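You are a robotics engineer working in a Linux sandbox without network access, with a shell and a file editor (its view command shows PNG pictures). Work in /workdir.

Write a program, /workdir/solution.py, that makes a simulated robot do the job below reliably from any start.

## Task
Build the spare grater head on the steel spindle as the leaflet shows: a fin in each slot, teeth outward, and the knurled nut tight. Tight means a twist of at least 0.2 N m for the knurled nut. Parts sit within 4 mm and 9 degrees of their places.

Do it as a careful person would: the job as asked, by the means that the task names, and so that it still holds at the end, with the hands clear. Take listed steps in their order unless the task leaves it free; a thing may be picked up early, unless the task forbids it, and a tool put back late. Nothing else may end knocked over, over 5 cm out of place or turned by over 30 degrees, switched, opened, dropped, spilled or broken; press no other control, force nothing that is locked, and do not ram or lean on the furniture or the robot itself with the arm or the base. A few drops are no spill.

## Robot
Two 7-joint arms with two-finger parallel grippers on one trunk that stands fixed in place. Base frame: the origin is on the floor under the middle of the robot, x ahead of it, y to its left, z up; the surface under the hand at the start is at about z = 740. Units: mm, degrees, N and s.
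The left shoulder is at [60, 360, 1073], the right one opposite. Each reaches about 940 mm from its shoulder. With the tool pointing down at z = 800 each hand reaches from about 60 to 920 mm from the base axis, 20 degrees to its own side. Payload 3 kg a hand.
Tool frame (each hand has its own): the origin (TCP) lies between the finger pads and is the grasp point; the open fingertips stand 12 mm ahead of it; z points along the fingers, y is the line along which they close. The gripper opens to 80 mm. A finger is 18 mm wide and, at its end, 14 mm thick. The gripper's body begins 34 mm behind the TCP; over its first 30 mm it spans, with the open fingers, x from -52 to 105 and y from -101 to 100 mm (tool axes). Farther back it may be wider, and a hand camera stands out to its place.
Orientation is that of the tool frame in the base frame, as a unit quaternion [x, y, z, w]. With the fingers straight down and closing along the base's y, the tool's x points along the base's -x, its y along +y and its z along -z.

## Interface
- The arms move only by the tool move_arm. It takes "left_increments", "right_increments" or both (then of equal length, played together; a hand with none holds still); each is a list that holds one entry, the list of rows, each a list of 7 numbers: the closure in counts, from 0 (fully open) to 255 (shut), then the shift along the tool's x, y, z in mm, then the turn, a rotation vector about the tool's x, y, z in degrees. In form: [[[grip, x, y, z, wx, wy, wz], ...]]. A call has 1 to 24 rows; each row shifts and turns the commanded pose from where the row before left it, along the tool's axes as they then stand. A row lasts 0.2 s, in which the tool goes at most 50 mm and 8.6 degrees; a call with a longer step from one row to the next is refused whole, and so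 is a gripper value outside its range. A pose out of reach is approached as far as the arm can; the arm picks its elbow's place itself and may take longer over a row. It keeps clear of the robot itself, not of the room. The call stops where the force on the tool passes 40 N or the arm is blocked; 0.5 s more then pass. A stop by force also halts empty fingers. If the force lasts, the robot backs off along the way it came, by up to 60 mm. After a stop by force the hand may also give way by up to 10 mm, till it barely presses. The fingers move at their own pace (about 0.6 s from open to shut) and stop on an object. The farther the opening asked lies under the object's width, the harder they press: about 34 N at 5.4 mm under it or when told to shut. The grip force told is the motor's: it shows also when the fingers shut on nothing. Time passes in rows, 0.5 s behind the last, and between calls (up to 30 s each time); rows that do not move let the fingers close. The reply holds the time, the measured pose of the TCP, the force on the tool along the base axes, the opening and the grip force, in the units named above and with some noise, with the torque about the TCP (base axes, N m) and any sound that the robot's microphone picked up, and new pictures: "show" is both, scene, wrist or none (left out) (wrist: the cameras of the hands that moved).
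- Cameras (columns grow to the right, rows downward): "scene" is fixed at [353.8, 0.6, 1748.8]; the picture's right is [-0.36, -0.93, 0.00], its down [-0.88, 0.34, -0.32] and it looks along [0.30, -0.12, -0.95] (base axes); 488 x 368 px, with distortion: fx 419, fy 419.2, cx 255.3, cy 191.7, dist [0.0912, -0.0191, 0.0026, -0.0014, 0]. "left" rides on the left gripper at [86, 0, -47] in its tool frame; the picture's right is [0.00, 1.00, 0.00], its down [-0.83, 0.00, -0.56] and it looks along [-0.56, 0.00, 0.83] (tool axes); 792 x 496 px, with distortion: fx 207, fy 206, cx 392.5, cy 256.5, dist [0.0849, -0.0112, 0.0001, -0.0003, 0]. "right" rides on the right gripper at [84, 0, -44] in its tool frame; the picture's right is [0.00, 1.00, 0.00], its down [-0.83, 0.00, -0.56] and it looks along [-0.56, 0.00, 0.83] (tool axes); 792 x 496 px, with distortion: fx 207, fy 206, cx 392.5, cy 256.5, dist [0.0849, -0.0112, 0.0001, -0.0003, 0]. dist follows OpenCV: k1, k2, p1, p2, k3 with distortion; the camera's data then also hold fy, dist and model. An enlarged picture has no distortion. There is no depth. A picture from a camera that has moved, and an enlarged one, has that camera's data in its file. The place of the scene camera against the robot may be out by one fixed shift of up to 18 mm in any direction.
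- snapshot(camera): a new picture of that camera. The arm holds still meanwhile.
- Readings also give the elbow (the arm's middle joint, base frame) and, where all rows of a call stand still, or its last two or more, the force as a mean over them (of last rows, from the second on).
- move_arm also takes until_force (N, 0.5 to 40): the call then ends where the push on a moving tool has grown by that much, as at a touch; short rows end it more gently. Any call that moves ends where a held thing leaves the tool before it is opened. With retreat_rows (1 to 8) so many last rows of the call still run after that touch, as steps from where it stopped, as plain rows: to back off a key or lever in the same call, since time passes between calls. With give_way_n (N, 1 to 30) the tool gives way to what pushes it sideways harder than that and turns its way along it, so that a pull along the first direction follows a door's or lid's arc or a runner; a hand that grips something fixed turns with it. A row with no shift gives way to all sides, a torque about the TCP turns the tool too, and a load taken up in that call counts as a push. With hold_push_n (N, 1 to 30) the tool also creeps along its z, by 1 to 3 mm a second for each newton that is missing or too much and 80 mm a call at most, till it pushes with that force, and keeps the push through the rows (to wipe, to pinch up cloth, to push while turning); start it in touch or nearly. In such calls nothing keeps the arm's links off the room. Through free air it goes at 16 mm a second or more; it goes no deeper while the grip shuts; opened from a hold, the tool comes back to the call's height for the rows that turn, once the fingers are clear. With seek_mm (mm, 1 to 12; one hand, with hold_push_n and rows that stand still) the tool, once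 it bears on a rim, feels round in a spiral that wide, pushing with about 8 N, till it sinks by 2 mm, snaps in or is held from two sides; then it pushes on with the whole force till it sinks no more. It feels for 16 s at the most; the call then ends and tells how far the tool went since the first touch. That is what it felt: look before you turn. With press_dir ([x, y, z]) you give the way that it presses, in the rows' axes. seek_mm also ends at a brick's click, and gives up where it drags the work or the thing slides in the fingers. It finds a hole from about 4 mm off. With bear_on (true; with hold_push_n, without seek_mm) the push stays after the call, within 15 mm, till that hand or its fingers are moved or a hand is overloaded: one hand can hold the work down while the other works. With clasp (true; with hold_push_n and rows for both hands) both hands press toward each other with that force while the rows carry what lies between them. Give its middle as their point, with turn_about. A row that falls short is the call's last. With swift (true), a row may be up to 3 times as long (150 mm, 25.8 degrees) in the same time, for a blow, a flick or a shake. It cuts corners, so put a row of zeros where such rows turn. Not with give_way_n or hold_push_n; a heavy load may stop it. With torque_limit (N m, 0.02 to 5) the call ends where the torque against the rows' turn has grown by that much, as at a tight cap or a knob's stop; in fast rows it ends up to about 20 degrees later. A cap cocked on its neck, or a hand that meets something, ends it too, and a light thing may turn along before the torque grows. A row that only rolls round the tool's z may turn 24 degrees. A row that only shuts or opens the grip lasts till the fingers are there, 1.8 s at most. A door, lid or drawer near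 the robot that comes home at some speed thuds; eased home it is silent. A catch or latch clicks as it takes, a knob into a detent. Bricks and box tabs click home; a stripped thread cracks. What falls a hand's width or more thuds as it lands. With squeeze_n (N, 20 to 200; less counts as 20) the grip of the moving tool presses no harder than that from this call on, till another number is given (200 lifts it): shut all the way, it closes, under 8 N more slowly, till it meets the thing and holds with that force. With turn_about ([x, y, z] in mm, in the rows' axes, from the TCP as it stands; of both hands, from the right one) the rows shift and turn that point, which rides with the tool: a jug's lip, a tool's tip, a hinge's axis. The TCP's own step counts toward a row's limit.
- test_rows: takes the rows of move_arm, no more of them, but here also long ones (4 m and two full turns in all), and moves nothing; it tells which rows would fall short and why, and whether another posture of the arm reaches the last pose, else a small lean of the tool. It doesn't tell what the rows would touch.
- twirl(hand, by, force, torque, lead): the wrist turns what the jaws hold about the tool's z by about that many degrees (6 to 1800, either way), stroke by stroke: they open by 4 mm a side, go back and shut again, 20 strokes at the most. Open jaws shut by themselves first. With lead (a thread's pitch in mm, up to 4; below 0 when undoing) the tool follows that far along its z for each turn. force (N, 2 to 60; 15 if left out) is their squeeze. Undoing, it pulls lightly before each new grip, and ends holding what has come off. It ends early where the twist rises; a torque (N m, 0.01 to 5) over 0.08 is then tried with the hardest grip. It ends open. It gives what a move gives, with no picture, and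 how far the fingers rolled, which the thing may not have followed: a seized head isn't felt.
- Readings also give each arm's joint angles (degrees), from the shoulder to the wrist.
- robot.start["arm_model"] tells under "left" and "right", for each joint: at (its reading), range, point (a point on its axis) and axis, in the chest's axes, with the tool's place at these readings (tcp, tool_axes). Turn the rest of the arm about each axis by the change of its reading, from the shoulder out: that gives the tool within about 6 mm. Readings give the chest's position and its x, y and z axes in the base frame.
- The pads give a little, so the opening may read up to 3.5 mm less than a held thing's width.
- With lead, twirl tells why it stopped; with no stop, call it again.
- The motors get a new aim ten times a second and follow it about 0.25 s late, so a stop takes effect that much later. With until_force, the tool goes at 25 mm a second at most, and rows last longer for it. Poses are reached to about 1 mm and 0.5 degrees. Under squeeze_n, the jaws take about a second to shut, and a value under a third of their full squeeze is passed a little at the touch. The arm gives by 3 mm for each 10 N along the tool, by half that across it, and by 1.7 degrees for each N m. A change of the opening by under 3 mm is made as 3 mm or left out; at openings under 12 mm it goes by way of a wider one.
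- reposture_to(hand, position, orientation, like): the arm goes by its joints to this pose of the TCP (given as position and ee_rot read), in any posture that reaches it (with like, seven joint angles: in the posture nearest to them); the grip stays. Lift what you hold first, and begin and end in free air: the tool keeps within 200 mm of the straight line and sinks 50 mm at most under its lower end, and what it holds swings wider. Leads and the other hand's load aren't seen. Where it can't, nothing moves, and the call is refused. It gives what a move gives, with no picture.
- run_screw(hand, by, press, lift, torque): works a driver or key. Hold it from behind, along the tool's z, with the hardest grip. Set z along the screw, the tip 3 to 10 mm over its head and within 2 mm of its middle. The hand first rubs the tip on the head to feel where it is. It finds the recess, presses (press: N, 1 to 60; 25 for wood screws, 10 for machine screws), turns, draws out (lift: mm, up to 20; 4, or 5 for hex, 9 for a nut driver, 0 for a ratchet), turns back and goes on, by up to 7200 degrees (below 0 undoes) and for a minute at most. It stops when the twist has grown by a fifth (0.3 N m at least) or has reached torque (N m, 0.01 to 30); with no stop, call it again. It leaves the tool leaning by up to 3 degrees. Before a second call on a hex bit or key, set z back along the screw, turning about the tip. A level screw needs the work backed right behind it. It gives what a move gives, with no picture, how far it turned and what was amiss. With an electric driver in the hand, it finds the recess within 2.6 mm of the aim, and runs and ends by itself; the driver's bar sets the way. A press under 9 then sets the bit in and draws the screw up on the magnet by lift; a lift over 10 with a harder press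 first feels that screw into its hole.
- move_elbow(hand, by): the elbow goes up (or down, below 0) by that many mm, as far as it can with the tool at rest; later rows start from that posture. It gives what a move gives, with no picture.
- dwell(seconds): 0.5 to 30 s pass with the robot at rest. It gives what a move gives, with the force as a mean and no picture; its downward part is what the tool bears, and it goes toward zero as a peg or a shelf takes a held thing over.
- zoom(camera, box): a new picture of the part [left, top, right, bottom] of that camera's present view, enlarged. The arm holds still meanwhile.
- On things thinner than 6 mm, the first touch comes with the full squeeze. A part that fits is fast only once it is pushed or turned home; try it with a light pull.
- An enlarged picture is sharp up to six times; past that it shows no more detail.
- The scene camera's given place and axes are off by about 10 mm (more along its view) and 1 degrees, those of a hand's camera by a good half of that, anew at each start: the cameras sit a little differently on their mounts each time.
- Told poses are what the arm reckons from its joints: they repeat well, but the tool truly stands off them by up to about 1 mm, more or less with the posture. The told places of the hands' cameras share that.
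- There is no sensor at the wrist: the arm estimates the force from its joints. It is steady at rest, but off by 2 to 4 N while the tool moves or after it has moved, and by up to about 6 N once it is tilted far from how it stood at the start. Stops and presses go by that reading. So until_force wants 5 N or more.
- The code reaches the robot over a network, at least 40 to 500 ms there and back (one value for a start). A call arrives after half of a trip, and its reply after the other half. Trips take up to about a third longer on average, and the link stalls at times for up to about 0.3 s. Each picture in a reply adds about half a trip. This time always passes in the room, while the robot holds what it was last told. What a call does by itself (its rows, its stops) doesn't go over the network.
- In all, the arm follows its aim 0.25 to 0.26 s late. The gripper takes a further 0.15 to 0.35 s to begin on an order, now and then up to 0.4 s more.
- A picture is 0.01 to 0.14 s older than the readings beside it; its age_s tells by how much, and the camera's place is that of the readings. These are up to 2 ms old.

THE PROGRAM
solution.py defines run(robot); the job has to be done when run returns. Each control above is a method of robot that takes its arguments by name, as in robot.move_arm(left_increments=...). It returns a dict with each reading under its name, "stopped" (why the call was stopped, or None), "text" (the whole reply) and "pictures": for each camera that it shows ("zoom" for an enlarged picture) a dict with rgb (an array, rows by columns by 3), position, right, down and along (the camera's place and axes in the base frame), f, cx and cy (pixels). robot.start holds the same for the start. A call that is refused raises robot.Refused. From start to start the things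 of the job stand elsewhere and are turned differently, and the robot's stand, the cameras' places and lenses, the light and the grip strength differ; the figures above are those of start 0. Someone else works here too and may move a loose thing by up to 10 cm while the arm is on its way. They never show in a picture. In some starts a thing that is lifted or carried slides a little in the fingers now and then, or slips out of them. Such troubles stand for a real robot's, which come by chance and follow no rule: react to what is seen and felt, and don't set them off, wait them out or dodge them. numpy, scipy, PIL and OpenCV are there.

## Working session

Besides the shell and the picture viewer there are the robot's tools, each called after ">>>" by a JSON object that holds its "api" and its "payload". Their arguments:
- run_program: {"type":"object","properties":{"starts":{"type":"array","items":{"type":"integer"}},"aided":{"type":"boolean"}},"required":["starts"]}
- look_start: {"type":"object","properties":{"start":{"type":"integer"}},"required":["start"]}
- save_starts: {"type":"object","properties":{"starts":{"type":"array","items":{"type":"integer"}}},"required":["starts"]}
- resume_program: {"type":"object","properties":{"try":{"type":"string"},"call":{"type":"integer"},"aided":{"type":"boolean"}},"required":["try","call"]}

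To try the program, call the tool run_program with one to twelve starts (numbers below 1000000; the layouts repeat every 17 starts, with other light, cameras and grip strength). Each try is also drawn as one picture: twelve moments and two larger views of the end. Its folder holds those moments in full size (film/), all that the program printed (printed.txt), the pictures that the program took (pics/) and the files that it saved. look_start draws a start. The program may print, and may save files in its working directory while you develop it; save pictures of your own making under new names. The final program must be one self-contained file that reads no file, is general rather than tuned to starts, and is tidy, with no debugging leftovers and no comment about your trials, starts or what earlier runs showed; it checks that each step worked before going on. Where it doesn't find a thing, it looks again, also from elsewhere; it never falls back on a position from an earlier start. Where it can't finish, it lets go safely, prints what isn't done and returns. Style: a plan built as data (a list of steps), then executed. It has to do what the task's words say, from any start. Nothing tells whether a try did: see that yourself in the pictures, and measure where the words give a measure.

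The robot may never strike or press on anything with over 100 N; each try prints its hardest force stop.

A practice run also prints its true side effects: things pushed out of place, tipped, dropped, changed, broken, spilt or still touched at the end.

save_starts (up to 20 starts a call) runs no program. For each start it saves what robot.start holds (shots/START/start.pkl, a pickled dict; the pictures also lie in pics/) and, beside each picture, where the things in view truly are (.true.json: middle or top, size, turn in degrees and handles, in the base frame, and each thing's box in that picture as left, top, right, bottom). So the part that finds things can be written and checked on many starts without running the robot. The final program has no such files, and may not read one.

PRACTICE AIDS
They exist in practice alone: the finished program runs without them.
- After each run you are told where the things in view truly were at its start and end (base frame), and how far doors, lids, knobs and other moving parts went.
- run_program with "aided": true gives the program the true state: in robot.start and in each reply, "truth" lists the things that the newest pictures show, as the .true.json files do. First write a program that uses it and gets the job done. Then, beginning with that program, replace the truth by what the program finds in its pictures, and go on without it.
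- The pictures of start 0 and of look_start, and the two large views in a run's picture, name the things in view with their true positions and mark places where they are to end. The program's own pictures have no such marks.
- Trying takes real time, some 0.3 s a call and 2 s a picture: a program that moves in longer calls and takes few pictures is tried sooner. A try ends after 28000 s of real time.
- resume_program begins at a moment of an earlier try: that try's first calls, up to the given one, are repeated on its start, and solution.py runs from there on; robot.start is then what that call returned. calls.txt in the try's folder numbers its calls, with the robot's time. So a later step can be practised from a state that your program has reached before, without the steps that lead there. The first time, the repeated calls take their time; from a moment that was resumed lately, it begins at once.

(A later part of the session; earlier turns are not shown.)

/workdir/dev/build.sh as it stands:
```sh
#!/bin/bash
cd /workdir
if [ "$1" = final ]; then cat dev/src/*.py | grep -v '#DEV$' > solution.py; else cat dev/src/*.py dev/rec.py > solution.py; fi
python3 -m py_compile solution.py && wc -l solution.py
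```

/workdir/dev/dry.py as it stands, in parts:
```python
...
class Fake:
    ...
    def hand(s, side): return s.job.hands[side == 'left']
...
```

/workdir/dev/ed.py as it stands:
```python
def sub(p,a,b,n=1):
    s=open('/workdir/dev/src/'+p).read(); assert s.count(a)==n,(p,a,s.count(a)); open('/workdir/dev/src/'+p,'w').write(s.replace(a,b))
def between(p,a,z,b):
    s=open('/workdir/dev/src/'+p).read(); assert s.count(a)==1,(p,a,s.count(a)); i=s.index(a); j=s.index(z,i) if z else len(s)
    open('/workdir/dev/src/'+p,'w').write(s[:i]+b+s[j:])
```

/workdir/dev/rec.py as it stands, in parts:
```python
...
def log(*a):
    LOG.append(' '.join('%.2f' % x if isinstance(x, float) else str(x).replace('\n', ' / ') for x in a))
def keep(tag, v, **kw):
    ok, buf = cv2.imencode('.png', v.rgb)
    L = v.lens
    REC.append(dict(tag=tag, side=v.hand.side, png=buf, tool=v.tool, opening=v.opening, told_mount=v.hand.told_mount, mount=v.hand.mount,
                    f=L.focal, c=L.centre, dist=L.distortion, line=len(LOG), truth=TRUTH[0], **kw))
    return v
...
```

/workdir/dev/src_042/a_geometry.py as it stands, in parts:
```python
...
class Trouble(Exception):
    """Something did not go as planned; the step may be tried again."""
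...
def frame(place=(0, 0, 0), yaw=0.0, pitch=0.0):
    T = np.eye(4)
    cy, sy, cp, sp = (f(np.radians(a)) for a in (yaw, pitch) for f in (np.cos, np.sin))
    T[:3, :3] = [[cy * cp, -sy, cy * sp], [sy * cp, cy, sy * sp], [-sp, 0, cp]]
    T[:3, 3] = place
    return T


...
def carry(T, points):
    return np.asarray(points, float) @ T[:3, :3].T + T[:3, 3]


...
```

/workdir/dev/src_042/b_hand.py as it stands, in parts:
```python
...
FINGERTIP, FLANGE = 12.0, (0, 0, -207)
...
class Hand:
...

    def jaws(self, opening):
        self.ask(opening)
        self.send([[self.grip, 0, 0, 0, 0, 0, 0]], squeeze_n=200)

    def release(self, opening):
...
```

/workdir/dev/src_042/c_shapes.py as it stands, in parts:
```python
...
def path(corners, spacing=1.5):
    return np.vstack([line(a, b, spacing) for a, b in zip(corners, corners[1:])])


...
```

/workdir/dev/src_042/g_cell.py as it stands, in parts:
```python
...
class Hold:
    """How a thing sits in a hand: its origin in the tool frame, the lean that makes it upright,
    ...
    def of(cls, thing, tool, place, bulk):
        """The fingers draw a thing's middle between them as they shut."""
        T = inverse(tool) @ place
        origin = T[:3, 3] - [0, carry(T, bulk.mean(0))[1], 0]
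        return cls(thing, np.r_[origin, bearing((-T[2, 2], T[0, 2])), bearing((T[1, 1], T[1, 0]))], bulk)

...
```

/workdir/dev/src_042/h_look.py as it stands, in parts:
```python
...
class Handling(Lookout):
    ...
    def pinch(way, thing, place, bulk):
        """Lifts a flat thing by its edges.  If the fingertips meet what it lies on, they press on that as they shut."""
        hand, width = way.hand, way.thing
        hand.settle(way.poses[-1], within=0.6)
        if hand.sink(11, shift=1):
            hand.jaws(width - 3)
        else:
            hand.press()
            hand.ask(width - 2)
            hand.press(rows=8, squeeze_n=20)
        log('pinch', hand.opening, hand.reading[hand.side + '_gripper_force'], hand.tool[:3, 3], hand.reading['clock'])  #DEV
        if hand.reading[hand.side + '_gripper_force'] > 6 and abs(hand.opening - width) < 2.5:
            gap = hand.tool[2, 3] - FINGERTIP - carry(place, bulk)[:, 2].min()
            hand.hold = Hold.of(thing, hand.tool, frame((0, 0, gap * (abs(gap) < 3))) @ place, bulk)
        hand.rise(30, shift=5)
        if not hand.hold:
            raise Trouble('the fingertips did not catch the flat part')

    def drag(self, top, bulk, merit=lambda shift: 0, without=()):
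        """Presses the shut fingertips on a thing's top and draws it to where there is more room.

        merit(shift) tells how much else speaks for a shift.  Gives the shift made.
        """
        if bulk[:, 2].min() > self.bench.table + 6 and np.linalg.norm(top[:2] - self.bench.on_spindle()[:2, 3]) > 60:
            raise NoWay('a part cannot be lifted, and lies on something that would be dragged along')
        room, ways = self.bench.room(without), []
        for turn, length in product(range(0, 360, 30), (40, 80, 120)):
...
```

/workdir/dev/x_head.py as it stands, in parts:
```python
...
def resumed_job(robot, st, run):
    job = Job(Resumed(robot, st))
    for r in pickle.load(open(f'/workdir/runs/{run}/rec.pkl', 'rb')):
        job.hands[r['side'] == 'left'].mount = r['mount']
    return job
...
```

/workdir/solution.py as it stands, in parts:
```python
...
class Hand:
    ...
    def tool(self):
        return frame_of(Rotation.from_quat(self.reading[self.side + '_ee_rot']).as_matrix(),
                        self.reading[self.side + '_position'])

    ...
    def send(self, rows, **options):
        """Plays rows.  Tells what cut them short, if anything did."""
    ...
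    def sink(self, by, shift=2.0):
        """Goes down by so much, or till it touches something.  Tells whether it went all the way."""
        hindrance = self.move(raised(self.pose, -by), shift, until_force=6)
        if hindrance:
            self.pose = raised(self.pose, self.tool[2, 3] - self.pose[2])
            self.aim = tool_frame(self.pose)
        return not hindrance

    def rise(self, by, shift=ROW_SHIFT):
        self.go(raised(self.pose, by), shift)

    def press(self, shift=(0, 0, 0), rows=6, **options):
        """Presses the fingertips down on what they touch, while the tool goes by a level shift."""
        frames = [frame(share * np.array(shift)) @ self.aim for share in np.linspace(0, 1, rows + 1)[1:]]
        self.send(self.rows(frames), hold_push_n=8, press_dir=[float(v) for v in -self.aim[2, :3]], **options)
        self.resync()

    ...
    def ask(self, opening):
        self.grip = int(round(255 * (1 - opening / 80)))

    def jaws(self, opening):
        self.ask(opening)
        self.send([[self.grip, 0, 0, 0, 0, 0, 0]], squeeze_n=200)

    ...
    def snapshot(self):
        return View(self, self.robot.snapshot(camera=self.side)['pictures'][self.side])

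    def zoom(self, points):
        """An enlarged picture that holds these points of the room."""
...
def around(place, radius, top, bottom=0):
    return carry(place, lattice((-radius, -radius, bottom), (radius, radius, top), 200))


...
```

```bash
cd /workdir; cat dev/x_head.py; cat dev/x_pinch.py; cat dev/x_ret.py; awk '$2>868 && $2<900' runs/042_start35/calls.txt; grep '^stand\|^pads\|^base' runs/042_start35/log.txt
```

```text
class Resumed:
    def __init__(s, r, st):
        s.r = r; base = pickle.load(open(f'/workdir/shots/{st}/start.pkl', 'rb'))
        s.start = {**base, **{k: v for k, v in r.start.items() if k != 'pictures'}, 'pictures': {}}
    def __getattr__(s, k): return getattr(s.r, k)
def resumed_job(robot, st, run):
    job = Job(Resumed(robot, st))
    for r in pickle.load(open(f'/workdir/runs/{run}/rec.pkl', 'rb')):
        job.hands[r['side'] == 'left'].mount = r['mount']
    return job
def true_fins(robot, cam):
    return [t for t in robot.snapshot(camera=cam)['truth'] if t['name'] == 'toothed fin']
def nearest_fin(robot, hand, p):
    t = min(true_fins(robot, hand.side), key=lambda t: np.linalg.norm(np.subtract(t['centre'], p)))
    return t['centre'], t['yaw'], t['tilt'], t['foot_top_z']

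def _run(robot):
    job = resumed_job(robot, 16, '019_start16'); job.survey()
    for hand, c, lean, push, across, under in ((job.hands[1], (444, 55, 741), 0, 8, True, 2), (job.hands[1], (569, -43, 741), 0, 8, False, 2),
                                        (job.hands[0], (642, -90, 755), 30, 8, True, 2), (job.hands[0], (536, -139, 741), 12, 8, True, 2)):
        side = hand.side
        job.travel(hand, np.r_[c[:2], 900, 0, 0])
        c, yaw, tilt, _ = nearest_fin(robot, hand, c); c = np.array(c)
        y = wrap(yaw + 90 * across + (10 if side == 'left' else -20), 180) - (10 if side == 'left' else -20); width = 25.8 if across else 56
        pose = pose_for(np.r_[c[:2], c[2] + 8], (-7 * (lean > 0), 0, 12), y, lean)
        hand.jaws(width + 8); job.travel(hand, raised(pose, 20)); hand.settle(pose)
        hand.sink(20, shift=1)
        log('touch', lean, hand.tool[:3, 3], hand.reading[side + '_wrist_force'])
        down = [float(v) for v in -hand.tool[2, :3]]
        hand.send([[hand.grip, 0, 0, 0, 0, 0, 0]] * 6, hold_push_n=push, press_dir=down)
        log('  shut pressed', hand.tool[:3, 3], hand.reading[side + '_wrist_force'])
        keep('pinch', hand.zoom(around(hand.tool, 35, 20, -10)))
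        hand.grip = int(round(255 * (1 - (width - under) / 80)))
        hand.send([[hand.grip, 0, 0, 0, 0, 0, 0]] * 8, hold_push_n=push, press_dir=down, squeeze_n=20)
        log('  shut', hand.opening, hand.reading[side + '_gripper_force'], hand.tool[:3, 3], hand.reading[side + '_wrist_force'])
        hand.resync()
        try: h = hand.move(raised(hand.pose, 30), 5)
        except Trouble as t: h = str(t); hand.resync()
        log('  lifted', h, hand.opening, nearest_fin(robot, hand, c))
        keep('pinch', hand.zoom(around(hand.tool, 35, 20, -10)))
        hand.move(raised(hand.pose, -28), 5); hand.jaws(width + 10); hand.rise(60)
def _run(robot):
    job = resumed_job(robot, 7, '019_start7'); b = job.bench; b.fins = []
    for h in job.hands: job.park(h); h.posture = list(h.joints)
    job.survey(); b.first_oddity *= 0
    pts = [np.array(eval(l[4:l.index(']') + 1])) for l in open('/workdir/runs/019_start7/log.txt') if l.startswith('FIN')]
    F = {}
    for i, p in enumerate(pts[:6]):
        p[2] = 740; F[i] = job.fin_near(p)
    F[6] = lying_fin(np.array([591., -186, 756]), 105, 0); F[7] = lying_fin(np.array([606., -169, 755]), 66, 0)
    b.strays = [f for f in F.values() if f is not None]; b.map_clutter()
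    for i, todo in ((3, 'drag'), (0, 'all'), (1, 'drag'), (4, 'relay'), (5, 'drag')):
        log('=== stray', i, todo)
        place = F.pop(i); b.strays = [f for f in F.values() if f is not None]
        try:
            if todo == 'drag': F[i] = job.fin_near(job.draw_out(place))
            if todo == 'relay':
                job.PINCHES = (Job.PINCHES[0], Job.PINCHES[2], Job.PINCHES[3]); ch = job.choose
                job.choose = lambda ways, h, what: ch([w for w in ways if what != 'the dropped fin' or w.rank], h, what)
                F[i] = job.fin_near(job.lift_flat_fin(place)); job.choose = ch
            if todo == 'all': job.return_fin(job.pinch_stray(place))
        except (Trouble, robot.Refused) as t:
            log('TROUBLE', t)
            for h in job.hands: h.resync(); keep('recover', h.snapshot())
633 869.6 s move_arm
634 871.7 s move_arm
635 873.9 s move_arm
636 875.2 s move_arm
637 876.3 s move_arm
638 876.5 s zoom
639 877.6 s move_arm
640 877.8 s zoom
641 879.2 s move_arm
642 880.6 s move_arm
643 881.5 s move_arm
644 882.8 s move_arm
645 885.1 s move_arm
646 887.1 s move_arm
647 894.2 s move_arm
648 896.1 s move_arm
649 896.3 s snapshot
650 896.7 s test_rows
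651 897.0 s snapshot
652 898.0 s move_arm
pads right [ 4.39 -3.64 -0.03 -0.13 -0.38  0.04] 1.00
pads left [-2.35  1.25 -4.02  0.1   0.29 -0.33] 0.98
stand right [ -0.17  -0.19   0.04  -0.1    0.08  -0.06 634.83 -94.86 740.07  -0.04] 0.86 4
stand left [ -0.04  -0.16   0.09  -0.1    0.02  -0.01 635.18 -95.44 739.83   0.03] 0.86 4
base [633.83 -95.02 813.57] 44.27 0.63
base [634.22 -95.2  813.43] 44.72 0.64
base [634.5  -94.12 813.68] 44.82 0.68
base [633.83 -94.22 813.78] 44.84 0.54
base [634.98 -94.65 813.68] 44.11 0.30
base [635.24 -94.69 813.78] 43.93 0.30
base [634.6  -94.52 814.55] 44.37 0.29
```

```bash
cd /workdir; cat > dev/x_weak.py <<'E'

def _run(robot):
    job = resumed_job(robot, 1, '042_start35'); hand = job.hands[0]; width = 25.8
    hand.ask(width + 8)
    def tell(t): print(t, hand.opening, hand.reading['right_gripper_force'], hand.tool[:3, 3].round(1), hand.reading['right_wrist_force'], hand.reading['clock'], hand.reading.get('stopped'))
    tell('start')
    hand.press(); tell('pressed')
    hand.ask(width - 2); hand.press(rows=8, squeeze_n=20); tell('shut -2')
    hand.reading = robot.dwell(seconds=1); tell('dwell')
    hand.ask(width - 6); hand.press(rows=8, squeeze_n=20); tell('shut -6')
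    hand.rise(30, shift=5); tell('lifted')
    v = hand.zoom(around(hand.tool, 35, 20, -10)); keep('pinch', v)
    print([(t['centre'], t['tilt']) for t in robot.snapshot(camera='right')['truth'] if t['name'] == 'toothed fin' and t['centre'][2] < 800])
    hand.sink(32); tell('down'); hand.jaws(width + 8); tell('open')
    hand.press(); tell('pressed')
    hand.ask(width - 5); hand.press(rows=8, squeeze_n=20); tell('shut -5')
    hand.rise(30, shift=5); tell('lifted')
    print([(t['centre'], t['tilt']) for t in robot.snapshot(camera='right')['truth'] if t['name'] == 'toothed fin' and t['centre'][2] < 800])
    hand.sink(32); tell('down'); hand.jaws(width + 8); tell('open')
    hand.press(); tell('pressed')
    hand.ask(width - 2); hand.press(rows=8, squeeze_n=20); tell('shut -2')
    hand.rise(5, shift=5); tell('lifted 5')
    hand.ask(width - 6); hand.send([[hand.grip, 0, 0, 0, 0, 0, 0]] * 4, squeeze_n=20); tell('tighter in the air')
    hand.rise(25, shift=5); tell('lifted')
    print([(t['centre'], t['tilt']) for t in robot.snapshot(camera='right')['truth'] if t['name'] == 'toothed fin' and t['centre'][2] < 800])
E
cat dev/src/*.py dev/rec.py dev/x_head.py dev/x_weak.py > solution.py
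```

```text
(no output)
```

>>> {"api": "resume_program", "payload": {"try": "042_start35", "call": 645, "aided": true}}

```text
start 35: the program ran to its end; ended at 933 s after 23 calls; force stops 0; side effects: gh fin5 is still touched; picture: runs/043_start35/film.png
truly, at the start (base frame, mm): brass back plate middle [606.0, 74.0, 760.0], turned 10.0 degrees; slotted hub middle [699.0, -168.0, 747.0], turned 116.0 degrees; toothed fin middle [528.0, -59.0, 772.0], turned 178.0 degrees; toothed fin middle [527.0, -97.0, 772.0], turned 178.0 degrees; toothed fin middle [526.0, -135.0, 772.0], turned 178.0 degrees; toothed fin middle [525.0, -173.0, 772.0], turned 178.0 degrees; toothed fin middle [524.0, -211.0, 772.0], turned 178.0 degrees; toothed fin middle [523.0, -249.0, 772.0], turned 178.0 degrees; toothed fin middle [522.0, -287.0, 772.0], turned 178.0 degrees; toothed fin middle [521.0, -325.0, 772.0], turned 178.0 degrees; nose cap middle [398.0, -33.0, 749.0], turned -46.0 degrees; fibre washer middle [532.0, 61.0, 759.0], turned 10.0 degrees; knurled nut middle [683.0, -246.0, 750.0], turned -114.0 degrees; washer rest middle [571.0, 68.0, 749.0], turned -80.0 degrees; steel spindle middle [635.0, -95.0, 825.0], turned -90.0 degrees; perforated sleeve middle [545.0, 235.0, 769.0], turned 0.0 degrees
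truly, at the end (base frame, mm): brass back plate middle [635.0, -96.0, 810.0], turned -150.0 degrees; slotted hub middle [635.0, -95.0, 819.0], turned -91.0 degrees; toothed fin middle [636.0, -72.0, 844.0], turned 89.0 degrees; toothed fin middle [634.0, -118.0, 844.0], turned -91.0 degrees; toothed fin middle [612.0, -95.0, 844.0], turned 179.0 degrees; toothed fin middle [651.0, -112.0, 844.0], turned -46.0 degrees; toothed fin middle [618.0, -111.0, 844.0], turned -136.0 degrees; toothed fin middle [462.0, -237.0, 767.0], turned -89.0 degrees; toothed fin middle [619.0, -79.0, 844.0], turned 134.0 degrees; toothed fin middle [653.0, -77.0, 844.0], turned 44.0 degrees; nose cap middle [398.0, -33.0, 749.0], turned -46.0 degrees; fibre washer middle [532.0, 61.0, 759.0], turned 10.0 degrees; knurled nut middle [683.0, -246.0, 750.0], turned -114.0 degrees; fin holder middle [531.0, -195.0, 747.0], turned -92.0 degrees; steel spindle middle [635.0, -95.0, 825.0], turned -90.0 degrees; washer rest middle [571.0, 68.0, 749.0], turned -80.0 degrees
start 33.5 0.1 [ 454.9 -237.1  752.4] [1.7, 0.3, 0.4] 885.1 stopped in row 8 (right hand): the force on the tool changed by as much as was asked; the commanded pose now lies on the row's line, as far along as the tool got
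pressed 33.6 0.4 [ 455.  -237.1  752.4] [0.0, -0.3, 5.9] 887.9 None
shut -2 25.5 3.5 [ 455.6 -236.9  752.4] [-0.5, -1.0, 6.8] 895.0 None
dwell 25.5 4.4 [ 455.6 -236.8  752.4] [-0.5, -1.1, 6.6] 896.7 None
shut -6 24.8 19.6 [ 455.7 -236.8  752.4] [-0.5, -1.0, 9.8] 899.2 None
lifted 24.9 19.6 [ 455.5 -237.4  778.8] [1.5, -1.5, -0.9] 901.1 None
[([462.0, -237.0, 767.0], 90)]
down 24.9 20.0 [ 455.1 -236.7  752.4] [1.4, -1.0, 0.2] 905.8 stopped in row 16 (right hand): the force on the tool changed by as much as was asked; the commanded pose now lies on the row's line, as far along as the tool got
open 33.9 0.1 [ 455.1 -236.7  752.4] [1.6, -0.9, -0.8] 907.1 None
pressed 33.6 0.1 [ 455.2 -237.   752.4] [-1.0, -1.7, 7.4] 909.1 None
shut -5 24.6 20.5 [ 455.6 -236.7  752.3] [1.2, -1.7, 7.7] 912.0 None
lifted 24.9 20.5 [ 454.4 -237.   778.9] [1.2, -1.6, -1.8] 913.9 None
[([461.0, -237.0, 767.0], 90)]
down 24.9 20.5 [ 455.  -237.3  752.5] [2.2, -0.6, -0.1] 918.1 stopped in row 15 (right hand): the force on the tool changed by as much as was asked; the commanded pose now lies on the row's line, as far along as the tool got
open 33.9 0.0 [ 455.  -237.3  752.5] [2.2, -0.6, 0.1] 919.4 None
pressed 34.0 0.0 [ 455.  -237.2  752.5] [-0.6, -1.4, 8.6] 921.4 None
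shut -2 25.6 3.1 [ 455.8 -237.   752.3] [-0.4, -1.9, 9.9] 928.5 None
lifted 5 25.6 3.2 [ 455.5 -237.2  753.3] [-0.2, 0.3, -0.6] 929.4 None
tighter in the air 24.9 19.5 [ 454.8 -237.5  753.3] [1.8, -1.1, -0.1] 931.2 None
lifted 24.9 19.4 [ 454.8 -237.2  778.2] [1.5, -0.4, -1.1] 932.9 None
[([462.0, -237.0, 767.0], 90)]
```

```bash
cd /workdir/dev; cat > /tmp/e.py <<'E'
import sys; sys.path.insert(0,'/workdir/dev')
from ed import *
between('h_look.py',"        if hand.sink(11, shift=1):","    def drag(","""        if hand.sink(11, shift=1):
            hand.jaws(width - 5, squeeze=20)
        else:
            hand.press()
            hand.ask(width - 5)
            hand.press(rows=8, squeeze_n=20)
        log('pinch', hand.opening, hand.reading[hand.side + '_gripper_force'], hand.tool[:3, 3], hand.reading['clock'])  #DEV
        if abs(hand.opening - width) < 2.7:
            gap = hand.tool[2, 3] - FINGERTIP - carry(place, bulk)[:, 2].min()
            hand.hold = Hold.of(thing, hand.tool, frame((0, 0, gap * (abs(gap) < 3))) @ place, bulk)
        else:
            hand.jaws(width + 8)
        hand.rise(30, shift=5)
        if not hand.hold:
            raise Trouble('the fingertips did not catch the flat part')

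""")
sub('b_hand.py',"""    def jaws(self, opening):
        self.ask(opening)
        self.send([[self.grip, 0, 0, 0, 0, 0, 0]], squeeze_n=200)
""","""    def jaws(self, opening, squeeze=200):
        self.ask(opening)
        self.send([[self.grip, 0, 0, 0, 0, 0, 0]], squeeze_n=squeeze)
""")
E
python3 /tmp/e.py; grep -h '^shut' ../runs/0[34]*/log.txt | awk '{print int($2)}' | sort -n | uniq -c; grep -B1 -h '^pinch' ../runs/036*/log.txt | cut -c1-100
```

```text
     70 0
     61 1
     10 19
      5 20
     18 25
     10 26
     11 39
     11 40
     12 54
     18 55
      9 56
      6 57
   settle [ 0.26 -0.31  0.24]
pinch 56.10 3.80 [573.9 160.1 760. ] 841.90
--
   settle [-0.56 -0.13 -0.74]
pinch 57.00 16.80 [569.8 166.2 752. ] 927.60
--
   settle [-0.27  0.22  0.27]
pinch 21.00 21.50 [ 637.3 -117.3  770. ] 1281.50
```

```bash
cd /workdir; dev/build.sh; export OMP_NUM_THREADS=1; python3 dev/dry.py runs/034_start27 5 2>&1 | tail -3
```

```text
2048 solution.py
== take the hands away
The grater head is built.
calls 561 rows 1503 lifts 14 33 s
```

>>> {"api": "run_program", "payload": {"starts": [35,45,46,47,48,49,51,52,54,55,56,57]}}

```text
start 35: the program ran to its end; ended at 1051 s after 691 calls; force stops 0; side effects: none; picture: runs/044_start35/film.png
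truly, at the start (base frame, mm): brass back plate middle [606.0, 74.0, 760.0], turned 10.0 degrees; slotted hub middle [699.0, -168.0, 747.0], turned 116.0 degrees; toothed fin middle [528.0, -59.0, 772.0], turned 178.0 degrees; toothed fin middle [527.0, -97.0, 772.0], turned 178.0 degrees; toothed fin middle [526.0, -135.0, 772.0], turned 178.0 degrees; toothed fin middle [525.0, -173.0, 772.0], turned 178.0 degrees; toothed fin middle [524.0, -211.0, 772.0], turned 178.0 degrees; toothed fin middle [523.0, -249.0, 772.0], turned 178.0 degrees; toothed fin middle [522.0, -287.0, 772.0], turned 178.0 degrees; toothed fin middle [521.0, -325.0, 772.0], turned 178.0 degrees; nose cap middle [398.0, -33.0, 749.0], turned -46.0 degrees; fibre washer middle [532.0, 61.0, 759.0], turned 10.0 degrees; knurled nut middle [683.0, -246.0, 750.0], turned -114.0 degrees; washer rest middle [571.0, 68.0, 749.0], turned -80.0 degrees; steel spindle middle [635.0, -95.0, 825.0], turned -90.0 degrees; perforated sleeve middle [545.0, 235.0, 769.0], turned 0.0 degrees
truly, at the end (base frame, mm): brass back plate middle [635.0, -95.0, 810.0], turned -157.0 degrees; slotted hub middle [635.0, -95.0, 819.0], turned -97.0 degrees; toothed fin middle [637.0, -72.0, 844.0], turned 83.0 degrees; toothed fin middle [650.0, -111.0, 844.0], turned -52.0 degrees; toothed fin middle [618.0, -110.0, 844.0], turned -142.0 degrees; toothed fin middle [620.0, -77.0, 844.0], turned 128.0 degrees; toothed fin middle [652.0, -81.0, 844.0], turned 38.0 degrees; toothed fin middle [632.0, -118.0, 844.0], turned -97.0 degrees; toothed fin middle [612.0, -92.0, 844.0], turned 173.0 degrees; toothed fin middle [658.0, -96.0, 844.0], turned -7.0 degrees; nose cap middle [635.0, -95.0, 877.0], turned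 132.0 degrees; fibre washer middle [635.0, -95.0, 887.0], turned 17.0 degrees; knurled nut middle [635.0, -95.0, 898.0], turned -82.0 degrees; steel cup middle [505.0, 345.0, 757.0], turned 0.0 degrees; perforated sleeve middle [545.0, 235.0, 769.0], turned 0.0 degrees; steel spindle middle [635.0, -95.0, 825.0], turned -96.0 degrees
The grater head is built.

start 45: the program ran to its end; ended at 953 s after 688 calls; force stops 0; side effects: none; picture: runs/044_start45/film.png
truly, at the start (base frame, mm): brass back plate middle [624.0, 126.0, 760.0], turned 24.0 degrees; slotted hub middle [767.0, 67.0, 747.0], turned -98.0 degrees; toothed fin middle [547.0, -40.0, 772.0], turned -170.0 degrees; toothed fin middle [554.0, -77.0, 772.0], turned -170.0 degrees; toothed fin middle [561.0, -115.0, 772.0], turned -170.0 degrees; toothed fin middle [568.0, -152.0, 772.0], turned -170.0 degrees; toothed fin middle [574.0, -189.0, 772.0], turned -170.0 degrees; toothed fin middle [581.0, -227.0, 772.0], turned -170.0 degrees; toothed fin middle [588.0, -264.0, 772.0], turned -170.0 degrees; toothed fin middle [595.0, -302.0, 772.0], turned -170.0 degrees; nose cap middle [697.0, -162.0, 749.0], turned -12.0 degrees; fibre washer middle [556.0, 96.0, 759.0], turned 24.0 degrees; knurled nut middle [601.0, -369.0, 750.0], turned 163.0 degrees; fin holder middle [577.0, -170.0, 747.0], turned -80.0 degrees; steel spindle middle [685.0, -45.0, 825.0], turned -90.0 degrees; head leaflet middle [873.0, -248.0, 873.0], turned -93.0 degrees
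truly, at the end (base frame, mm): brass back plate middle [684.0, -45.0, 810.0], turned -37.0 degrees; slotted hub middle [685.0, -45.0, 819.0], turned 170.0 degrees; toothed fin middle [689.0, -23.0, 844.0], turned 80.0 degrees; toothed fin middle [699.0, -64.0, 844.0], turned -55.0 degrees; toothed fin middle [667.0, -60.0, 844.0], turned -145.0 degrees; toothed fin middle [672.0, -26.0, 844.0], turned 125.0 degrees; toothed fin middle [704.0, -32.0, 844.0], turned 35.0 degrees; toothed fin middle [681.0, -67.0, 844.0], turned -100.0 degrees; toothed fin middle [662.0, -41.0, 844.0], turned 170.0 degrees; toothed fin middle [707.0, -49.0, 844.0], turned -10.0 degrees; nose cap middle [685.0, -45.0, 877.0], turned 51.0 degrees; fibre washer middle [685.0, -45.0, 887.0], turned 46.0 degrees; knurled nut middle [685.0, -45.0, 898.0], turned 63.0 degrees; steel cup middle [555.0, 395.0, 757.0], turned 0.0 degrees; perforated sleeve middle [595.0, 285.0, 769.0], turned 0.0 degrees; fin holder middle [578.0, -172.0, 747.0], turned -80.0 degrees
The grater head is built.

start 46: the program ran to its end; ended at 1452 s after 721 calls; force stops 0; side effects: none; picture: runs/044_start46/film.png
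truly, at the start (base frame, mm): brass back plate middle [713.0, 46.0, 760.0], turned -14.0 degrees; slotted hub middle [395.0, -85.0, 747.0], turned 36.0 degrees; toothed fin middle [501.0, 38.0, 772.0], turned -179.0 degrees; toothed fin middle [502.0, 0.0, 772.0], turned -179.0 degrees; toothed fin middle [502.0, -38.0, 772.0], turned -179.0 degrees; toothed fin middle [503.0, -76.0, 772.0], turned -179.0 degrees; toothed fin middle [503.0, -114.0, 772.0], turned -179.0 degrees; toothed fin middle [504.0, -152.0, 772.0], turned -179.0 degrees; toothed fin middle [504.0, -190.0, 772.0], turned -179.0 degrees; toothed fin middle [505.0, -228.0, 772.0], turned -179.0 degrees; nose cap middle [381.0, -218.0, 749.0], turned 28.0 degrees; fibre washer middle [641.0, 64.0, 759.0], turned -14.0 degrees; knurled nut middle [651.0, -206.0, 750.0], turned 141.0 degrees; drain disc middle [675.0, 190.0, 755.0], turned 0.0 degrees; perforated sleeve middle [545.0, 235.0, 769.0], turned 0.0 degrees; washer rest middle [679.0, 54.0, 749.0], turned -104.0 degrees
truly, at the end (base frame, mm): brass back plate middle [635.0, -95.0, 810.0], turned -164.0 degrees; slotted hub middle [635.0, -95.0, 819.0], turned -10.0 degrees; toothed fin middle [637.0, -72.0, 844.0], turned 80.0 degrees; toothed fin middle [647.0, -115.0, 844.0], turned -55.0 degrees; toothed fin middle [617.0, -110.0, 844.0], turned -145.0 degrees; toothed fin middle [623.0, -76.0, 844.0], turned 124.0 degrees; toothed fin middle [654.0, -82.0, 844.0], turned 35.0 degrees; toothed fin middle [631.0, -117.0, 844.0], turned -100.0 degrees; toothed fin middle [612.0, -91.0, 844.0], turned 170.0 degrees; toothed fin middle [658.0, -97.0, 844.0], turned -10.0 degrees; nose cap middle [635.0, -95.0, 877.0], turned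 131.0 degrees; fibre washer middle [635.0, -95.0, 887.0], turned 131.0 degrees; knurled nut middle [635.0, -95.0, 898.0], turned -17.0 degrees; steel cup middle [505.0, 345.0, 757.0], turned 0.0 degrees; head leaflet middle [806.0, -300.0, 873.0], turned -89.0 degrees; perforated sleeve middle [545.0, 235.0, 769.0], turned 0.0 degrees
The grater head is built.

start 47: the program ran to its end; ended at 1649 s after 721 calls; force stops 0; side effects: none; picture: runs/044_start47/film.png
truly, at the start (base frame, mm): brass back plate middle [697.0, 17.0, 760.0], turned 2.0 degrees; slotted hub middle [653.0, -267.0, 747.0], turned 150.0 degrees; toothed fin middle [485.0, -12.0, 772.0], turned 175.0 degrees; toothed fin middle [482.0, -50.0, 772.0], turned 175.0 degrees; toothed fin middle [479.0, -88.0, 772.0], turned 175.0 degrees; toothed fin middle [476.0, -126.0, 772.0], turned 175.0 degrees; toothed fin middle [473.0, -164.0, 772.0], turned 175.0 degrees; toothed fin middle [470.0, -202.0, 772.0], turned 175.0 degrees; toothed fin middle [467.0, -239.0, 772.0], turned 175.0 degrees; toothed fin middle [464.0, -277.0, 772.0], turned 175.0 degrees; nose cap middle [733.0, -142.0, 749.0], turned 122.0 degrees; fibre washer middle [622.0, 15.0, 759.0], turned 2.0 degrees; knurled nut middle [763.0, -61.0, 750.0], turned -20.0 degrees; perforated sleeve middle [545.0, 185.0, 769.0], turned 0.0 degrees; drain disc middle [675.0, 140.0, 755.0], turned 0.0 degrees; washer rest middle [662.0, 16.0, 749.0], turned -88.0 degrees
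truly, at the end (base frame, mm): brass back plate middle [635.0, -145.0, 810.0], turned -160.0 degrees; slotted hub middle [635.0, -145.0, 819.0], turned -11.0 degrees; toothed fin middle [641.0, -123.0, 844.0], turned 79.0 degrees; toothed fin middle [649.0, -163.0, 844.0], turned -56.0 degrees; toothed fin middle [617.0, -160.0, 844.0], turned -146.0 degrees; toothed fin middle [621.0, -127.0, 844.0], turned 124.0 degrees; toothed fin middle [655.0, -134.0, 844.0], turned 34.0 degrees; toothed fin middle [629.0, -167.0, 844.0], turned -101.0 degrees; toothed fin middle [613.0, -141.0, 844.0], turned 168.0 degrees; toothed fin middle [657.0, -149.0, 844.0], turned -12.0 degrees; nose cap middle [635.0, -145.0, 877.0], turned -102.0 degrees; fibre washer middle [635.0, -144.0, 887.0], turned -44.0 degrees; knurled nut middle [635.0, -145.0, 898.0], turned -18.0 degrees; steel spindle middle [635.0, -145.0, 825.0], turned -96.0 degrees; steel cup middle [505.0, 295.0, 757.0], turned 0.0 degrees; perforated sleeve middle [545.0, 185.0, 769.0], turned 0.0 degrees
The grater head is built.

start 48: the program ran to its end; ended at 1507 s after 899 calls; force stops 0; side effects: none; picture: runs/044_start48/film.png
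truly, at the start (base frame, mm): brass back plate middle [749.0, 96.0, 760.0], turned -12.0 degrees; slotted hub middle [713.0, -170.0, 747.0], turned -41.0 degrees; toothed fin middle [575.0, 31.0, 772.0], turned 172.0 degrees; toothed fin middle [569.0, -7.0, 772.0], turned 172.0 degrees; toothed fin middle [564.0, -45.0, 772.0], turned 172.0 degrees; toothed fin middle [558.0, -82.0, 772.0], turned 172.0 degrees; toothed fin middle [552.0, -120.0, 772.0], turned 172.0 degrees; toothed fin middle [547.0, -157.0, 772.0], turned 172.0 degrees; toothed fin middle [541.0, -195.0, 772.0], turned 172.0 degrees; toothed fin middle [536.0, -233.0, 772.0], turned 172.0 degrees; nose cap middle [736.0, -294.0, 749.0], turned 160.0 degrees; fibre washer middle [676.0, 111.0, 759.0], turned -12.0 degrees; knurled nut middle [656.0, -306.0, 750.0], turned 106.0 degrees; steel spindle middle [685.0, -45.0, 825.0], turned -90.0 degrees; perforated sleeve middle [595.0, 285.0, 769.0], turned 0.0 degrees; washer rest middle [715.0, 103.0, 749.0], turned -102.0 degrees
truly, at the end (base frame, mm): brass back plate middle [685.0, -45.0, 810.0], turned -48.0 degrees; slotted hub middle [685.0, -45.0, 819.0], turned -101.0 degrees; toothed fin middle [687.0, -22.0, 844.0], turned 79.0 degrees; toothed fin middle [697.0, -64.0, 844.0], turned -56.0 degrees; toothed fin middle [665.0, -56.0, 844.0], turned -146.0 degrees; toothed fin middle [672.0, -26.0, 844.0], turned 124.0 degrees; toothed fin middle [703.0, -31.0, 844.0], turned 34.0 degrees; toothed fin middle [683.0, -68.0, 844.0], turned -101.0 degrees; toothed fin middle [663.0, -41.0, 844.0], turned 168.0 degrees; toothed fin middle [708.0, -47.0, 844.0], turned -11.0 degrees; nose cap middle [685.0, -45.0, 877.0], turned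 -149.0 degrees; fibre washer middle [685.0, -46.0, 887.0], turned -33.0 degrees; knurled nut middle [685.0, -45.0, 898.0], turned -2.0 degrees; steel cup middle [555.0, 395.0, 757.0], turned 0.0 degrees; perforated sleeve middle [595.0, 285.0, 769.0], turned 0.0 degrees; steel spindle middle [685.0, -45.0, 825.0], turned -96.0 degrees
Could not put on the nose cap: the nose cap does not go down the spindle.
The grater head is built.

start 49: the program ran to its end; ended at 1946 s after 1173 calls; force stops 0; side effects: none; picture: runs/044_start49/film.png
truly, at the start (base frame, mm): brass back plate middle [709.0, 110.0, 760.0], turned 18.0 degrees; slotted hub middle [666.0, -194.0, 747.0], turned -129.0 degrees; toothed fin middle [538.0, 104.0, 772.0], turned 176.0 degrees; toothed fin middle [535.0, 67.0, 772.0], turned 176.0 degrees; toothed fin middle [533.0, 29.0, 772.0], turned 176.0 degrees; toothed fin middle [530.0, -9.0, 772.0], turned 176.0 degrees; toothed fin middle [528.0, -47.0, 772.0], turned 176.0 degrees; toothed fin middle [525.0, -85.0, 772.0], turned 176.0 degrees; toothed fin middle [523.0, -123.0, 772.0], turned 176.0 degrees; toothed fin middle [520.0, -161.0, 772.0], turned 176.0 degrees; nose cap middle [565.0, -281.0, 749.0], turned -45.0 degrees; fibre washer middle [638.0, 86.0, 759.0], turned 18.0 degrees; knurled nut middle [709.0, -275.0, 750.0], turned 68.0 degrees; perforated sleeve middle [595.0, 285.0, 769.0], turned 0.0 degrees; drain disc middle [725.0, 240.0, 755.0], turned 0.0 degrees; steel spindle middle [685.0, -45.0, 825.0], turned -90.0 degrees
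truly, at the end (base frame, mm): brass back plate middle [685.0, -45.0, 810.0], turned -38.0 degrees; slotted hub middle [685.0, -45.0, 819.0], turned -97.0 degrees; toothed fin middle [689.0, -22.0, 844.0], turned 83.0 degrees; toothed fin middle [701.0, -62.0, 844.0], turned -52.0 degrees; toothed fin middle [665.0, -58.0, 844.0], turned -142.0 degrees; toothed fin middle [672.0, -25.0, 844.0], turned 128.0 degrees; toothed fin middle [703.0, -31.0, 844.0], turned 38.0 degrees; toothed fin middle [680.0, -67.0, 844.0], turned -97.0 degrees; toothed fin middle [662.0, -40.0, 844.0], turned 173.0 degrees; toothed fin middle [708.0, -46.0, 844.0], turned -7.0 degrees; nose cap middle [685.0, -45.0, 877.0], turned -145.0 degrees; fibre washer middle [685.0, -45.0, 887.0], turned -63.0 degrees; knurled nut middle [685.0, -45.0, 898.0], turned -33.0 degrees; steel cup middle [555.0, 395.0, 757.0], turned 0.0 degrees; perforated sleeve middle [595.0, 285.0, 769.0], turned 0.0 degrees; steel spindle middle [685.0, -45.0, 825.0], turned -96.0 degrees
Could not put on the brass plate: the brass plate does not go down the spindle.
Could not put on the nose cap: what the right hand held has slipped out.
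Could not screw the knurled nut tight: the knurled nut is not where it was.
The grater head is built.

start 51: the program ran to its end; ended at 1054 s after 737 calls; force stops 0; side effects: none; picture: runs/044_start51/film.png
truly, at the start (base frame, mm): brass back plate middle [775.0, 92.0, 760.0], turned 1.0 degrees; slotted hub middle [469.0, -91.0, 747.0], turned -175.0 degrees; toothed fin middle [596.0, 67.0, 772.0], turned 178.0 degrees; toothed fin middle [595.0, 29.0, 772.0], turned 178.0 degrees; toothed fin middle [593.0, -9.0, 772.0], turned 178.0 degrees; toothed fin middle [591.0, -47.0, 772.0], turned 178.0 degrees; toothed fin middle [590.0, -85.0, 772.0], turned 178.0 degrees; toothed fin middle [588.0, -123.0, 772.0], turned 178.0 degrees; toothed fin middle [587.0, -161.0, 772.0], turned 178.0 degrees; toothed fin middle [585.0, -199.0, 772.0], turned 178.0 degrees; nose cap middle [817.0, 2.0, 749.0], turned -125.0 degrees; fibre washer middle [700.0, 91.0, 759.0], turned 1.0 degrees; knurled nut middle [821.0, -291.0, 750.0], turned -31.0 degrees; steel spindle middle [735.0, -45.0, 825.0], turned -90.0 degrees; washer rest middle [740.0, 91.0, 749.0], turned -89.0 degrees; perforated sleeve middle [645.0, 285.0, 769.0], turned 0.0 degrees
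truly, at the end (base frame, mm): brass back plate middle [735.0, -45.0, 810.0], turned 95.0 degrees; slotted hub middle [735.0, -45.0, 819.0], turned -5.0 degrees; toothed fin middle [737.0, -22.0, 844.0], turned 85.0 degrees; toothed fin middle [749.0, -64.0, 844.0], turned -50.0 degrees; toothed fin middle [716.0, -59.0, 844.0], turned -140.0 degrees; toothed fin middle [720.0, -28.0, 844.0], turned 130.0 degrees; toothed fin middle [754.0, -31.0, 844.0], turned 40.0 degrees; toothed fin middle [731.0, -68.0, 844.0], turned -95.0 degrees; toothed fin middle [712.0, -41.0, 844.0], turned 175.0 degrees; toothed fin middle [758.0, -45.0, 844.0], turned -5.0 degrees; nose cap middle [736.0, -45.0, 877.0], turned 39.0 degrees; fibre washer middle [735.0, -44.0, 887.0], turned -19.0 degrees; knurled nut middle [735.0, -45.0, 898.0], turned 6.0 degrees; steel cup middle [605.0, 395.0, 757.0], turned 0.0 degrees; perforated sleeve middle [645.0, 285.0, 769.0], turned 0.0 degrees; steel spindle middle [735.0, -45.0, 825.0], turned -96.0 degrees
The grater head is built.

start 52: the program ran to its end; ended at 1264 s after 742 calls; force stops 0; side effects: none; picture: runs/044_start52/film.png
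truly, at the start (base frame, mm): brass back plate middle [606.0, 74.0, 760.0], turned 10.0 degrees; slotted hub middle [699.0, -168.0, 747.0], turned 116.0 degrees; toothed fin middle [528.0, -59.0, 772.0], turned 178.0 degrees; toothed fin middle [527.0, -97.0, 772.0], turned 178.0 degrees; toothed fin middle [526.0, -135.0, 772.0], turned 178.0 degrees; toothed fin middle [525.0, -173.0, 772.0], turned 178.0 degrees; toothed fin middle [524.0, -211.0, 772.0], turned 178.0 degrees; toothed fin middle [523.0, -249.0, 772.0], turned 178.0 degrees; toothed fin middle [522.0, -287.0, 772.0], turned 178.0 degrees; toothed fin middle [521.0, -325.0, 772.0], turned 178.0 degrees; nose cap middle [398.0, -33.0, 749.0], turned -46.0 degrees; fibre washer middle [532.0, 61.0, 759.0], turned 10.0 degrees; knurled nut middle [683.0, -246.0, 750.0], turned -114.0 degrees; washer rest middle [571.0, 68.0, 749.0], turned -80.0 degrees; perforated sleeve middle [545.0, 235.0, 769.0], turned 0.0 degrees; steel spindle middle [635.0, -95.0, 825.0], turned -90.0 degrees
truly, at the end (base frame, mm): brass back plate middle [635.0, -95.0, 810.0], turned -162.0 degrees; slotted hub middle [635.0, -95.0, 819.0], turned 84.0 degrees; toothed fin middle [638.0, -72.0, 844.0], turned 84.0 degrees; toothed fin middle [650.0, -113.0, 844.0], turned -51.0 degrees; toothed fin middle [616.0, -108.0, 844.0], turned -141.0 degrees; toothed fin middle [621.0, -77.0, 844.0], turned 129.0 degrees; toothed fin middle [653.0, -80.0, 844.0], turned 39.0 degrees; toothed fin middle [631.0, -117.0, 844.0], turned -96.0 degrees; toothed fin middle [613.0, -94.0, 844.0], turned 173.0 degrees; toothed fin middle [658.0, -97.0, 844.0], turned -6.0 degrees; nose cap middle [635.0, -95.0, 877.0], turned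 132.0 degrees; fibre washer middle [635.0, -95.0, 887.0], turned 16.0 degrees; knurled nut middle [635.0, -95.0, 898.0], turned -77.0 degrees; steel cup middle [505.0, 345.0, 757.0], turned 0.0 degrees; perforated sleeve middle [545.0, 235.0, 769.0], turned 0.0 degrees; steel spindle middle [635.0, -95.0, 825.0], turned -96.0 degrees
The grater head is built.

start 54: the program ran to its end; ended at 1100 s after 664 calls; force stops 0; side effects: none; picture: runs/044_start54/film.png
truly, at the start (base frame, mm): brass back plate middle [803.0, 87.0, 760.0], turned 1.0 degrees; slotted hub middle [719.0, -345.0, 747.0], turned 164.0 degrees; toothed fin middle [587.0, 144.0, 772.0], turned -175.0 degrees; toothed fin middle [591.0, 106.0, 772.0], turned -175.0 degrees; toothed fin middle [594.0, 68.0, 772.0], turned -175.0 degrees; toothed fin middle [597.0, 30.0, 772.0], turned -175.0 degrees; toothed fin middle [600.0, -7.0, 772.0], turned -175.0 degrees; toothed fin middle [603.0, -45.0, 772.0], turned -175.0 degrees; toothed fin middle [606.0, -83.0, 772.0], turned -175.0 degrees; toothed fin middle [609.0, -121.0, 772.0], turned -175.0 degrees; nose cap middle [761.0, -260.0, 749.0], turned 164.0 degrees; fibre washer middle [728.0, 85.0, 759.0], turned 1.0 degrees; knurled nut middle [529.0, -141.0, 750.0], turned -130.0 degrees; steel spindle middle [735.0, -95.0, 825.0], turned -90.0 degrees; perforated sleeve middle [645.0, 235.0, 769.0], turned 0.0 degrees; head leaflet middle [914.0, -214.0, 873.0], turned -92.0 degrees
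truly, at the end (base frame, mm): brass back plate middle [734.0, -95.0, 810.0], turned -47.0 degrees; slotted hub middle [735.0, -95.0, 819.0], turned 172.0 degrees; toothed fin middle [738.0, -72.0, 844.0], turned 82.0 degrees; toothed fin middle [732.0, -117.0, 844.0], turned -98.0 degrees; toothed fin middle [712.0, -90.0, 844.0], turned 172.0 degrees; toothed fin middle [758.0, -98.0, 844.0], turned -8.0 degrees; toothed fin middle [717.0, -109.0, 844.0], turned -142.0 degrees; toothed fin middle [753.0, -81.0, 844.0], turned 37.0 degrees; toothed fin middle [722.0, -76.0, 844.0], turned 127.0 degrees; toothed fin middle [749.0, -113.0, 844.0], turned -53.0 degrees; nose cap middle [735.0, -95.0, 877.0], turned -167.0 degrees; fibre washer middle [735.0, -95.0, 887.0], turned -61.0 degrees; knurled nut middle [735.0, -95.0, 898.0], turned -118.0 degrees; steel cup middle [605.0, 345.0, 757.0], turned 0.0 degrees; perforated sleeve middle [645.0, 235.0, 769.0], turned 0.0 degrees; steel spindle middle [735.0, -95.0, 825.0], turned -96.0 degrees
The grater head is built.

start 55: the program ran to its end; ended at 1117 s after 678 calls; force stops 0; side effects: none; picture: runs/044_start55/film.png
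truly, at the start (base frame, mm): brass back plate middle [735.0, 72.0, 760.0], turned 2.0 degrees; slotted hub middle [471.0, -198.0, 747.0], turned 35.0 degrees; toothed fin middle [537.0, 157.0, 772.0], turned -174.0 degrees; toothed fin middle [540.0, 120.0, 772.0], turned -174.0 degrees; toothed fin middle [544.0, 82.0, 772.0], turned -174.0 degrees; toothed fin middle [548.0, 44.0, 772.0], turned -174.0 degrees; toothed fin middle [551.0, 6.0, 772.0], turned -174.0 degrees; toothed fin middle [555.0, -32.0, 772.0], turned -174.0 degrees; toothed fin middle [559.0, -69.0, 772.0], turned -174.0 degrees; toothed fin middle [562.0, -107.0, 772.0], turned -174.0 degrees; nose cap middle [752.0, -132.0, 749.0], turned -115.0 degrees; fibre washer middle [660.0, 69.0, 759.0], turned 2.0 degrees; knurled nut middle [690.0, -307.0, 750.0], turned 40.0 degrees; fin holder middle [556.0, 26.0, 747.0], turned -84.0 degrees; steel spindle middle [685.0, -45.0, 825.0], turned -90.0 degrees; perforated sleeve middle [595.0, 285.0, 769.0], turned 0.0 degrees
truly, at the end (base frame, mm): brass back plate middle [685.0, -45.0, 810.0], turned -40.0 degrees; slotted hub middle [685.0, -45.0, 819.0], turned -11.0 degrees; toothed fin middle [687.0, -22.0, 844.0], turned 79.0 degrees; toothed fin middle [699.0, -63.0, 844.0], turned -56.0 degrees; toothed fin middle [667.0, -59.0, 844.0], turned -146.0 degrees; toothed fin middle [671.0, -27.0, 844.0], turned 124.0 degrees; toothed fin middle [703.0, -30.0, 844.0], turned 34.0 degrees; toothed fin middle [683.0, -68.0, 844.0], turned -101.0 degrees; toothed fin middle [663.0, -39.0, 844.0], turned 169.0 degrees; toothed fin middle [707.0, -49.0, 844.0], turned -11.0 degrees; nose cap middle [685.0, -45.0, 877.0], turned -80.0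 degrees; fibre washer middle [685.0, -45.0, 887.0], turned -13.0 degrees; knurled nut middle [685.0, -45.0, 898.0], turned 125.0 degrees; steel cup middle [555.0, 395.0, 757.0], turned 0.0 degrees; perforated sleeve middle [595.0, 285.0, 769.0], turned 0.0 degrees; steel spindle middle [685.0, -45.0, 825.0], turned -96.0 degrees
The grater head is built.

start 56: the program ran to its end; ended at 1093 s after 756 calls; force stops 0; side effects: none; picture: runs/044_start56/film.png
truly, at the start (base frame, mm): brass back plate middle [727.0, 130.0, 760.0], turned 4.0 degrees; slotted hub middle [603.0, -307.0, 747.0], turned 165.0 degrees; toothed fin middle [537.0, 124.0, 772.0], turned -177.0 degrees; toothed fin middle [538.0, 86.0, 772.0], turned -177.0 degrees; toothed fin middle [540.0, 48.0, 772.0], turned -177.0 degrees; toothed fin middle [542.0, 10.0, 772.0], turned -177.0 degrees; toothed fin middle [544.0, -28.0, 772.0], turned -177.0 degrees; toothed fin middle [546.0, -66.0, 772.0], turned -177.0 degrees; toothed fin middle [547.0, -104.0, 772.0], turned -177.0 degrees; toothed fin middle [549.0, -142.0, 772.0], turned -177.0 degrees; nose cap middle [626.0, -147.0, 749.0], turned 87.0 degrees; fibre washer middle [652.0, 125.0, 759.0], turned 4.0 degrees; knurled nut middle [434.0, -79.0, 750.0], turned -71.0 degrees; perforated sleeve middle [595.0, 285.0, 769.0], turned 0.0 degrees; drain disc middle [725.0, 240.0, 755.0], turned 0.0 degrees; washer rest middle [692.0, 128.0, 749.0], turned -86.0 degrees
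truly, at the end (base frame, mm): brass back plate middle [686.0, -45.0, 810.0], turned -37.0 degrees; slotted hub middle [685.0, -45.0, 819.0], turned -6.0 degrees; toothed fin middle [690.0, -23.0, 844.0], turned 84.0 degrees; toothed fin middle [685.0, -69.0, 844.0], turned -96.0 degrees; toothed fin middle [663.0, -45.0, 844.0], turned 174.0 degrees; toothed fin middle [708.0, -50.0, 844.0], turned -6.0 degrees; toothed fin middle [669.0, -61.0, 844.0], turned -141.0 degrees; toothed fin middle [670.0, -29.0, 844.0], turned 129.0 degrees; toothed fin middle [705.0, -32.0, 844.0], turned 39.0 degrees; toothed fin middle [701.0, -63.0, 844.0], turned -51.0 degrees; nose cap middle [686.0, -45.0, 877.0], turned 99.0 degrees; fibre washer middle [685.0, -45.0, 887.0], turned -21.0 degrees; knurled nut middle [685.0, -45.0, 898.0], turned 114.0 degrees; steel cup middle [555.0, 395.0, 757.0], turned 0.0 degrees; perforated sleeve middle [595.0, 285.0, 769.0], turned 0.0 degrees; steel spindle middle [685.0, -45.0, 825.0], turned -96.0 degrees
Could not put on the slotted hub: what the right hand held has slipped out.
The grater head is built.

start 57: the program ran to its end; ended at 959 s after 715 calls; force stops 0; side effects: none; picture: runs/044_start57/film.png
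truly, at the start (base frame, mm): brass back plate middle [762.0, 118.0, 760.0], turned -10.0 degrees; slotted hub middle [616.0, -328.0, 747.0], turned 104.0 degrees; toothed fin middle [553.0, 75.0, 772.0], turned 179.0 degrees; toothed fin middle [553.0, 37.0, 772.0], turned 179.0 degrees; toothed fin middle [552.0, -1.0, 772.0], turned 179.0 degrees; toothed fin middle [552.0, -39.0, 772.0], turned 179.0 degrees; toothed fin middle [551.0, -77.0, 772.0], turned 179.0 degrees; toothed fin middle [551.0, -115.0, 772.0], turned 179.0 degrees; toothed fin middle [551.0, -153.0, 772.0], turned 179.0 degrees; toothed fin middle [550.0, -191.0, 772.0], turned 179.0 degrees; nose cap middle [805.0, 17.0, 749.0], turned -39.0 degrees; fibre washer middle [688.0, 132.0, 759.0], turned -10.0 degrees; knurled nut middle [700.0, -261.0, 750.0], turned 130.0 degrees; perforated sleeve middle [595.0, 285.0, 769.0], turned 0.0 degrees; steel spindle middle [685.0, -45.0, 825.0], turned -90.0 degrees; washer rest middle [728.0, 125.0, 749.0], turned -100.0 degrees
truly, at the end (base frame, mm): brass back plate middle [685.0, -45.0, 810.0], turned -42.0 degrees; slotted hub middle [685.0, -45.0, 819.0], turned 176.0 degrees; toothed fin middle [688.0, -22.0, 844.0], turned 86.0 degrees; toothed fin middle [699.0, -64.0, 844.0], turned -49.0 degrees; toothed fin middle [666.0, -59.0, 844.0], turned -139.0 degrees; toothed fin middle [671.0, -26.0, 844.0], turned 131.0 degrees; toothed fin middle [704.0, -31.0, 844.0], turned 41.0 degrees; toothed fin middle [683.0, -68.0, 844.0], turned -94.0 degrees; toothed fin middle [662.0, -42.0, 844.0], turned 176.0 degrees; toothed fin middle [707.0, -49.0, 844.0], turned -4.0 degrees; nose cap middle [685.0, -45.0, 877.0], turned -61.0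 degrees; fibre washer middle [684.0, -45.0, 887.0], turned 142.0 degrees; knurled nut middle [685.0, -45.0, 898.0], turned -144.0 degrees; steel cup middle [555.0, 395.0, 757.0], turned 0.0 degrees; perforated sleeve middle [595.0, 285.0, 769.0], turned 0.0 degrees; steel spindle middle [685.0, -45.0, 825.0], turned -96.0 degrees
The grater head is built.
```

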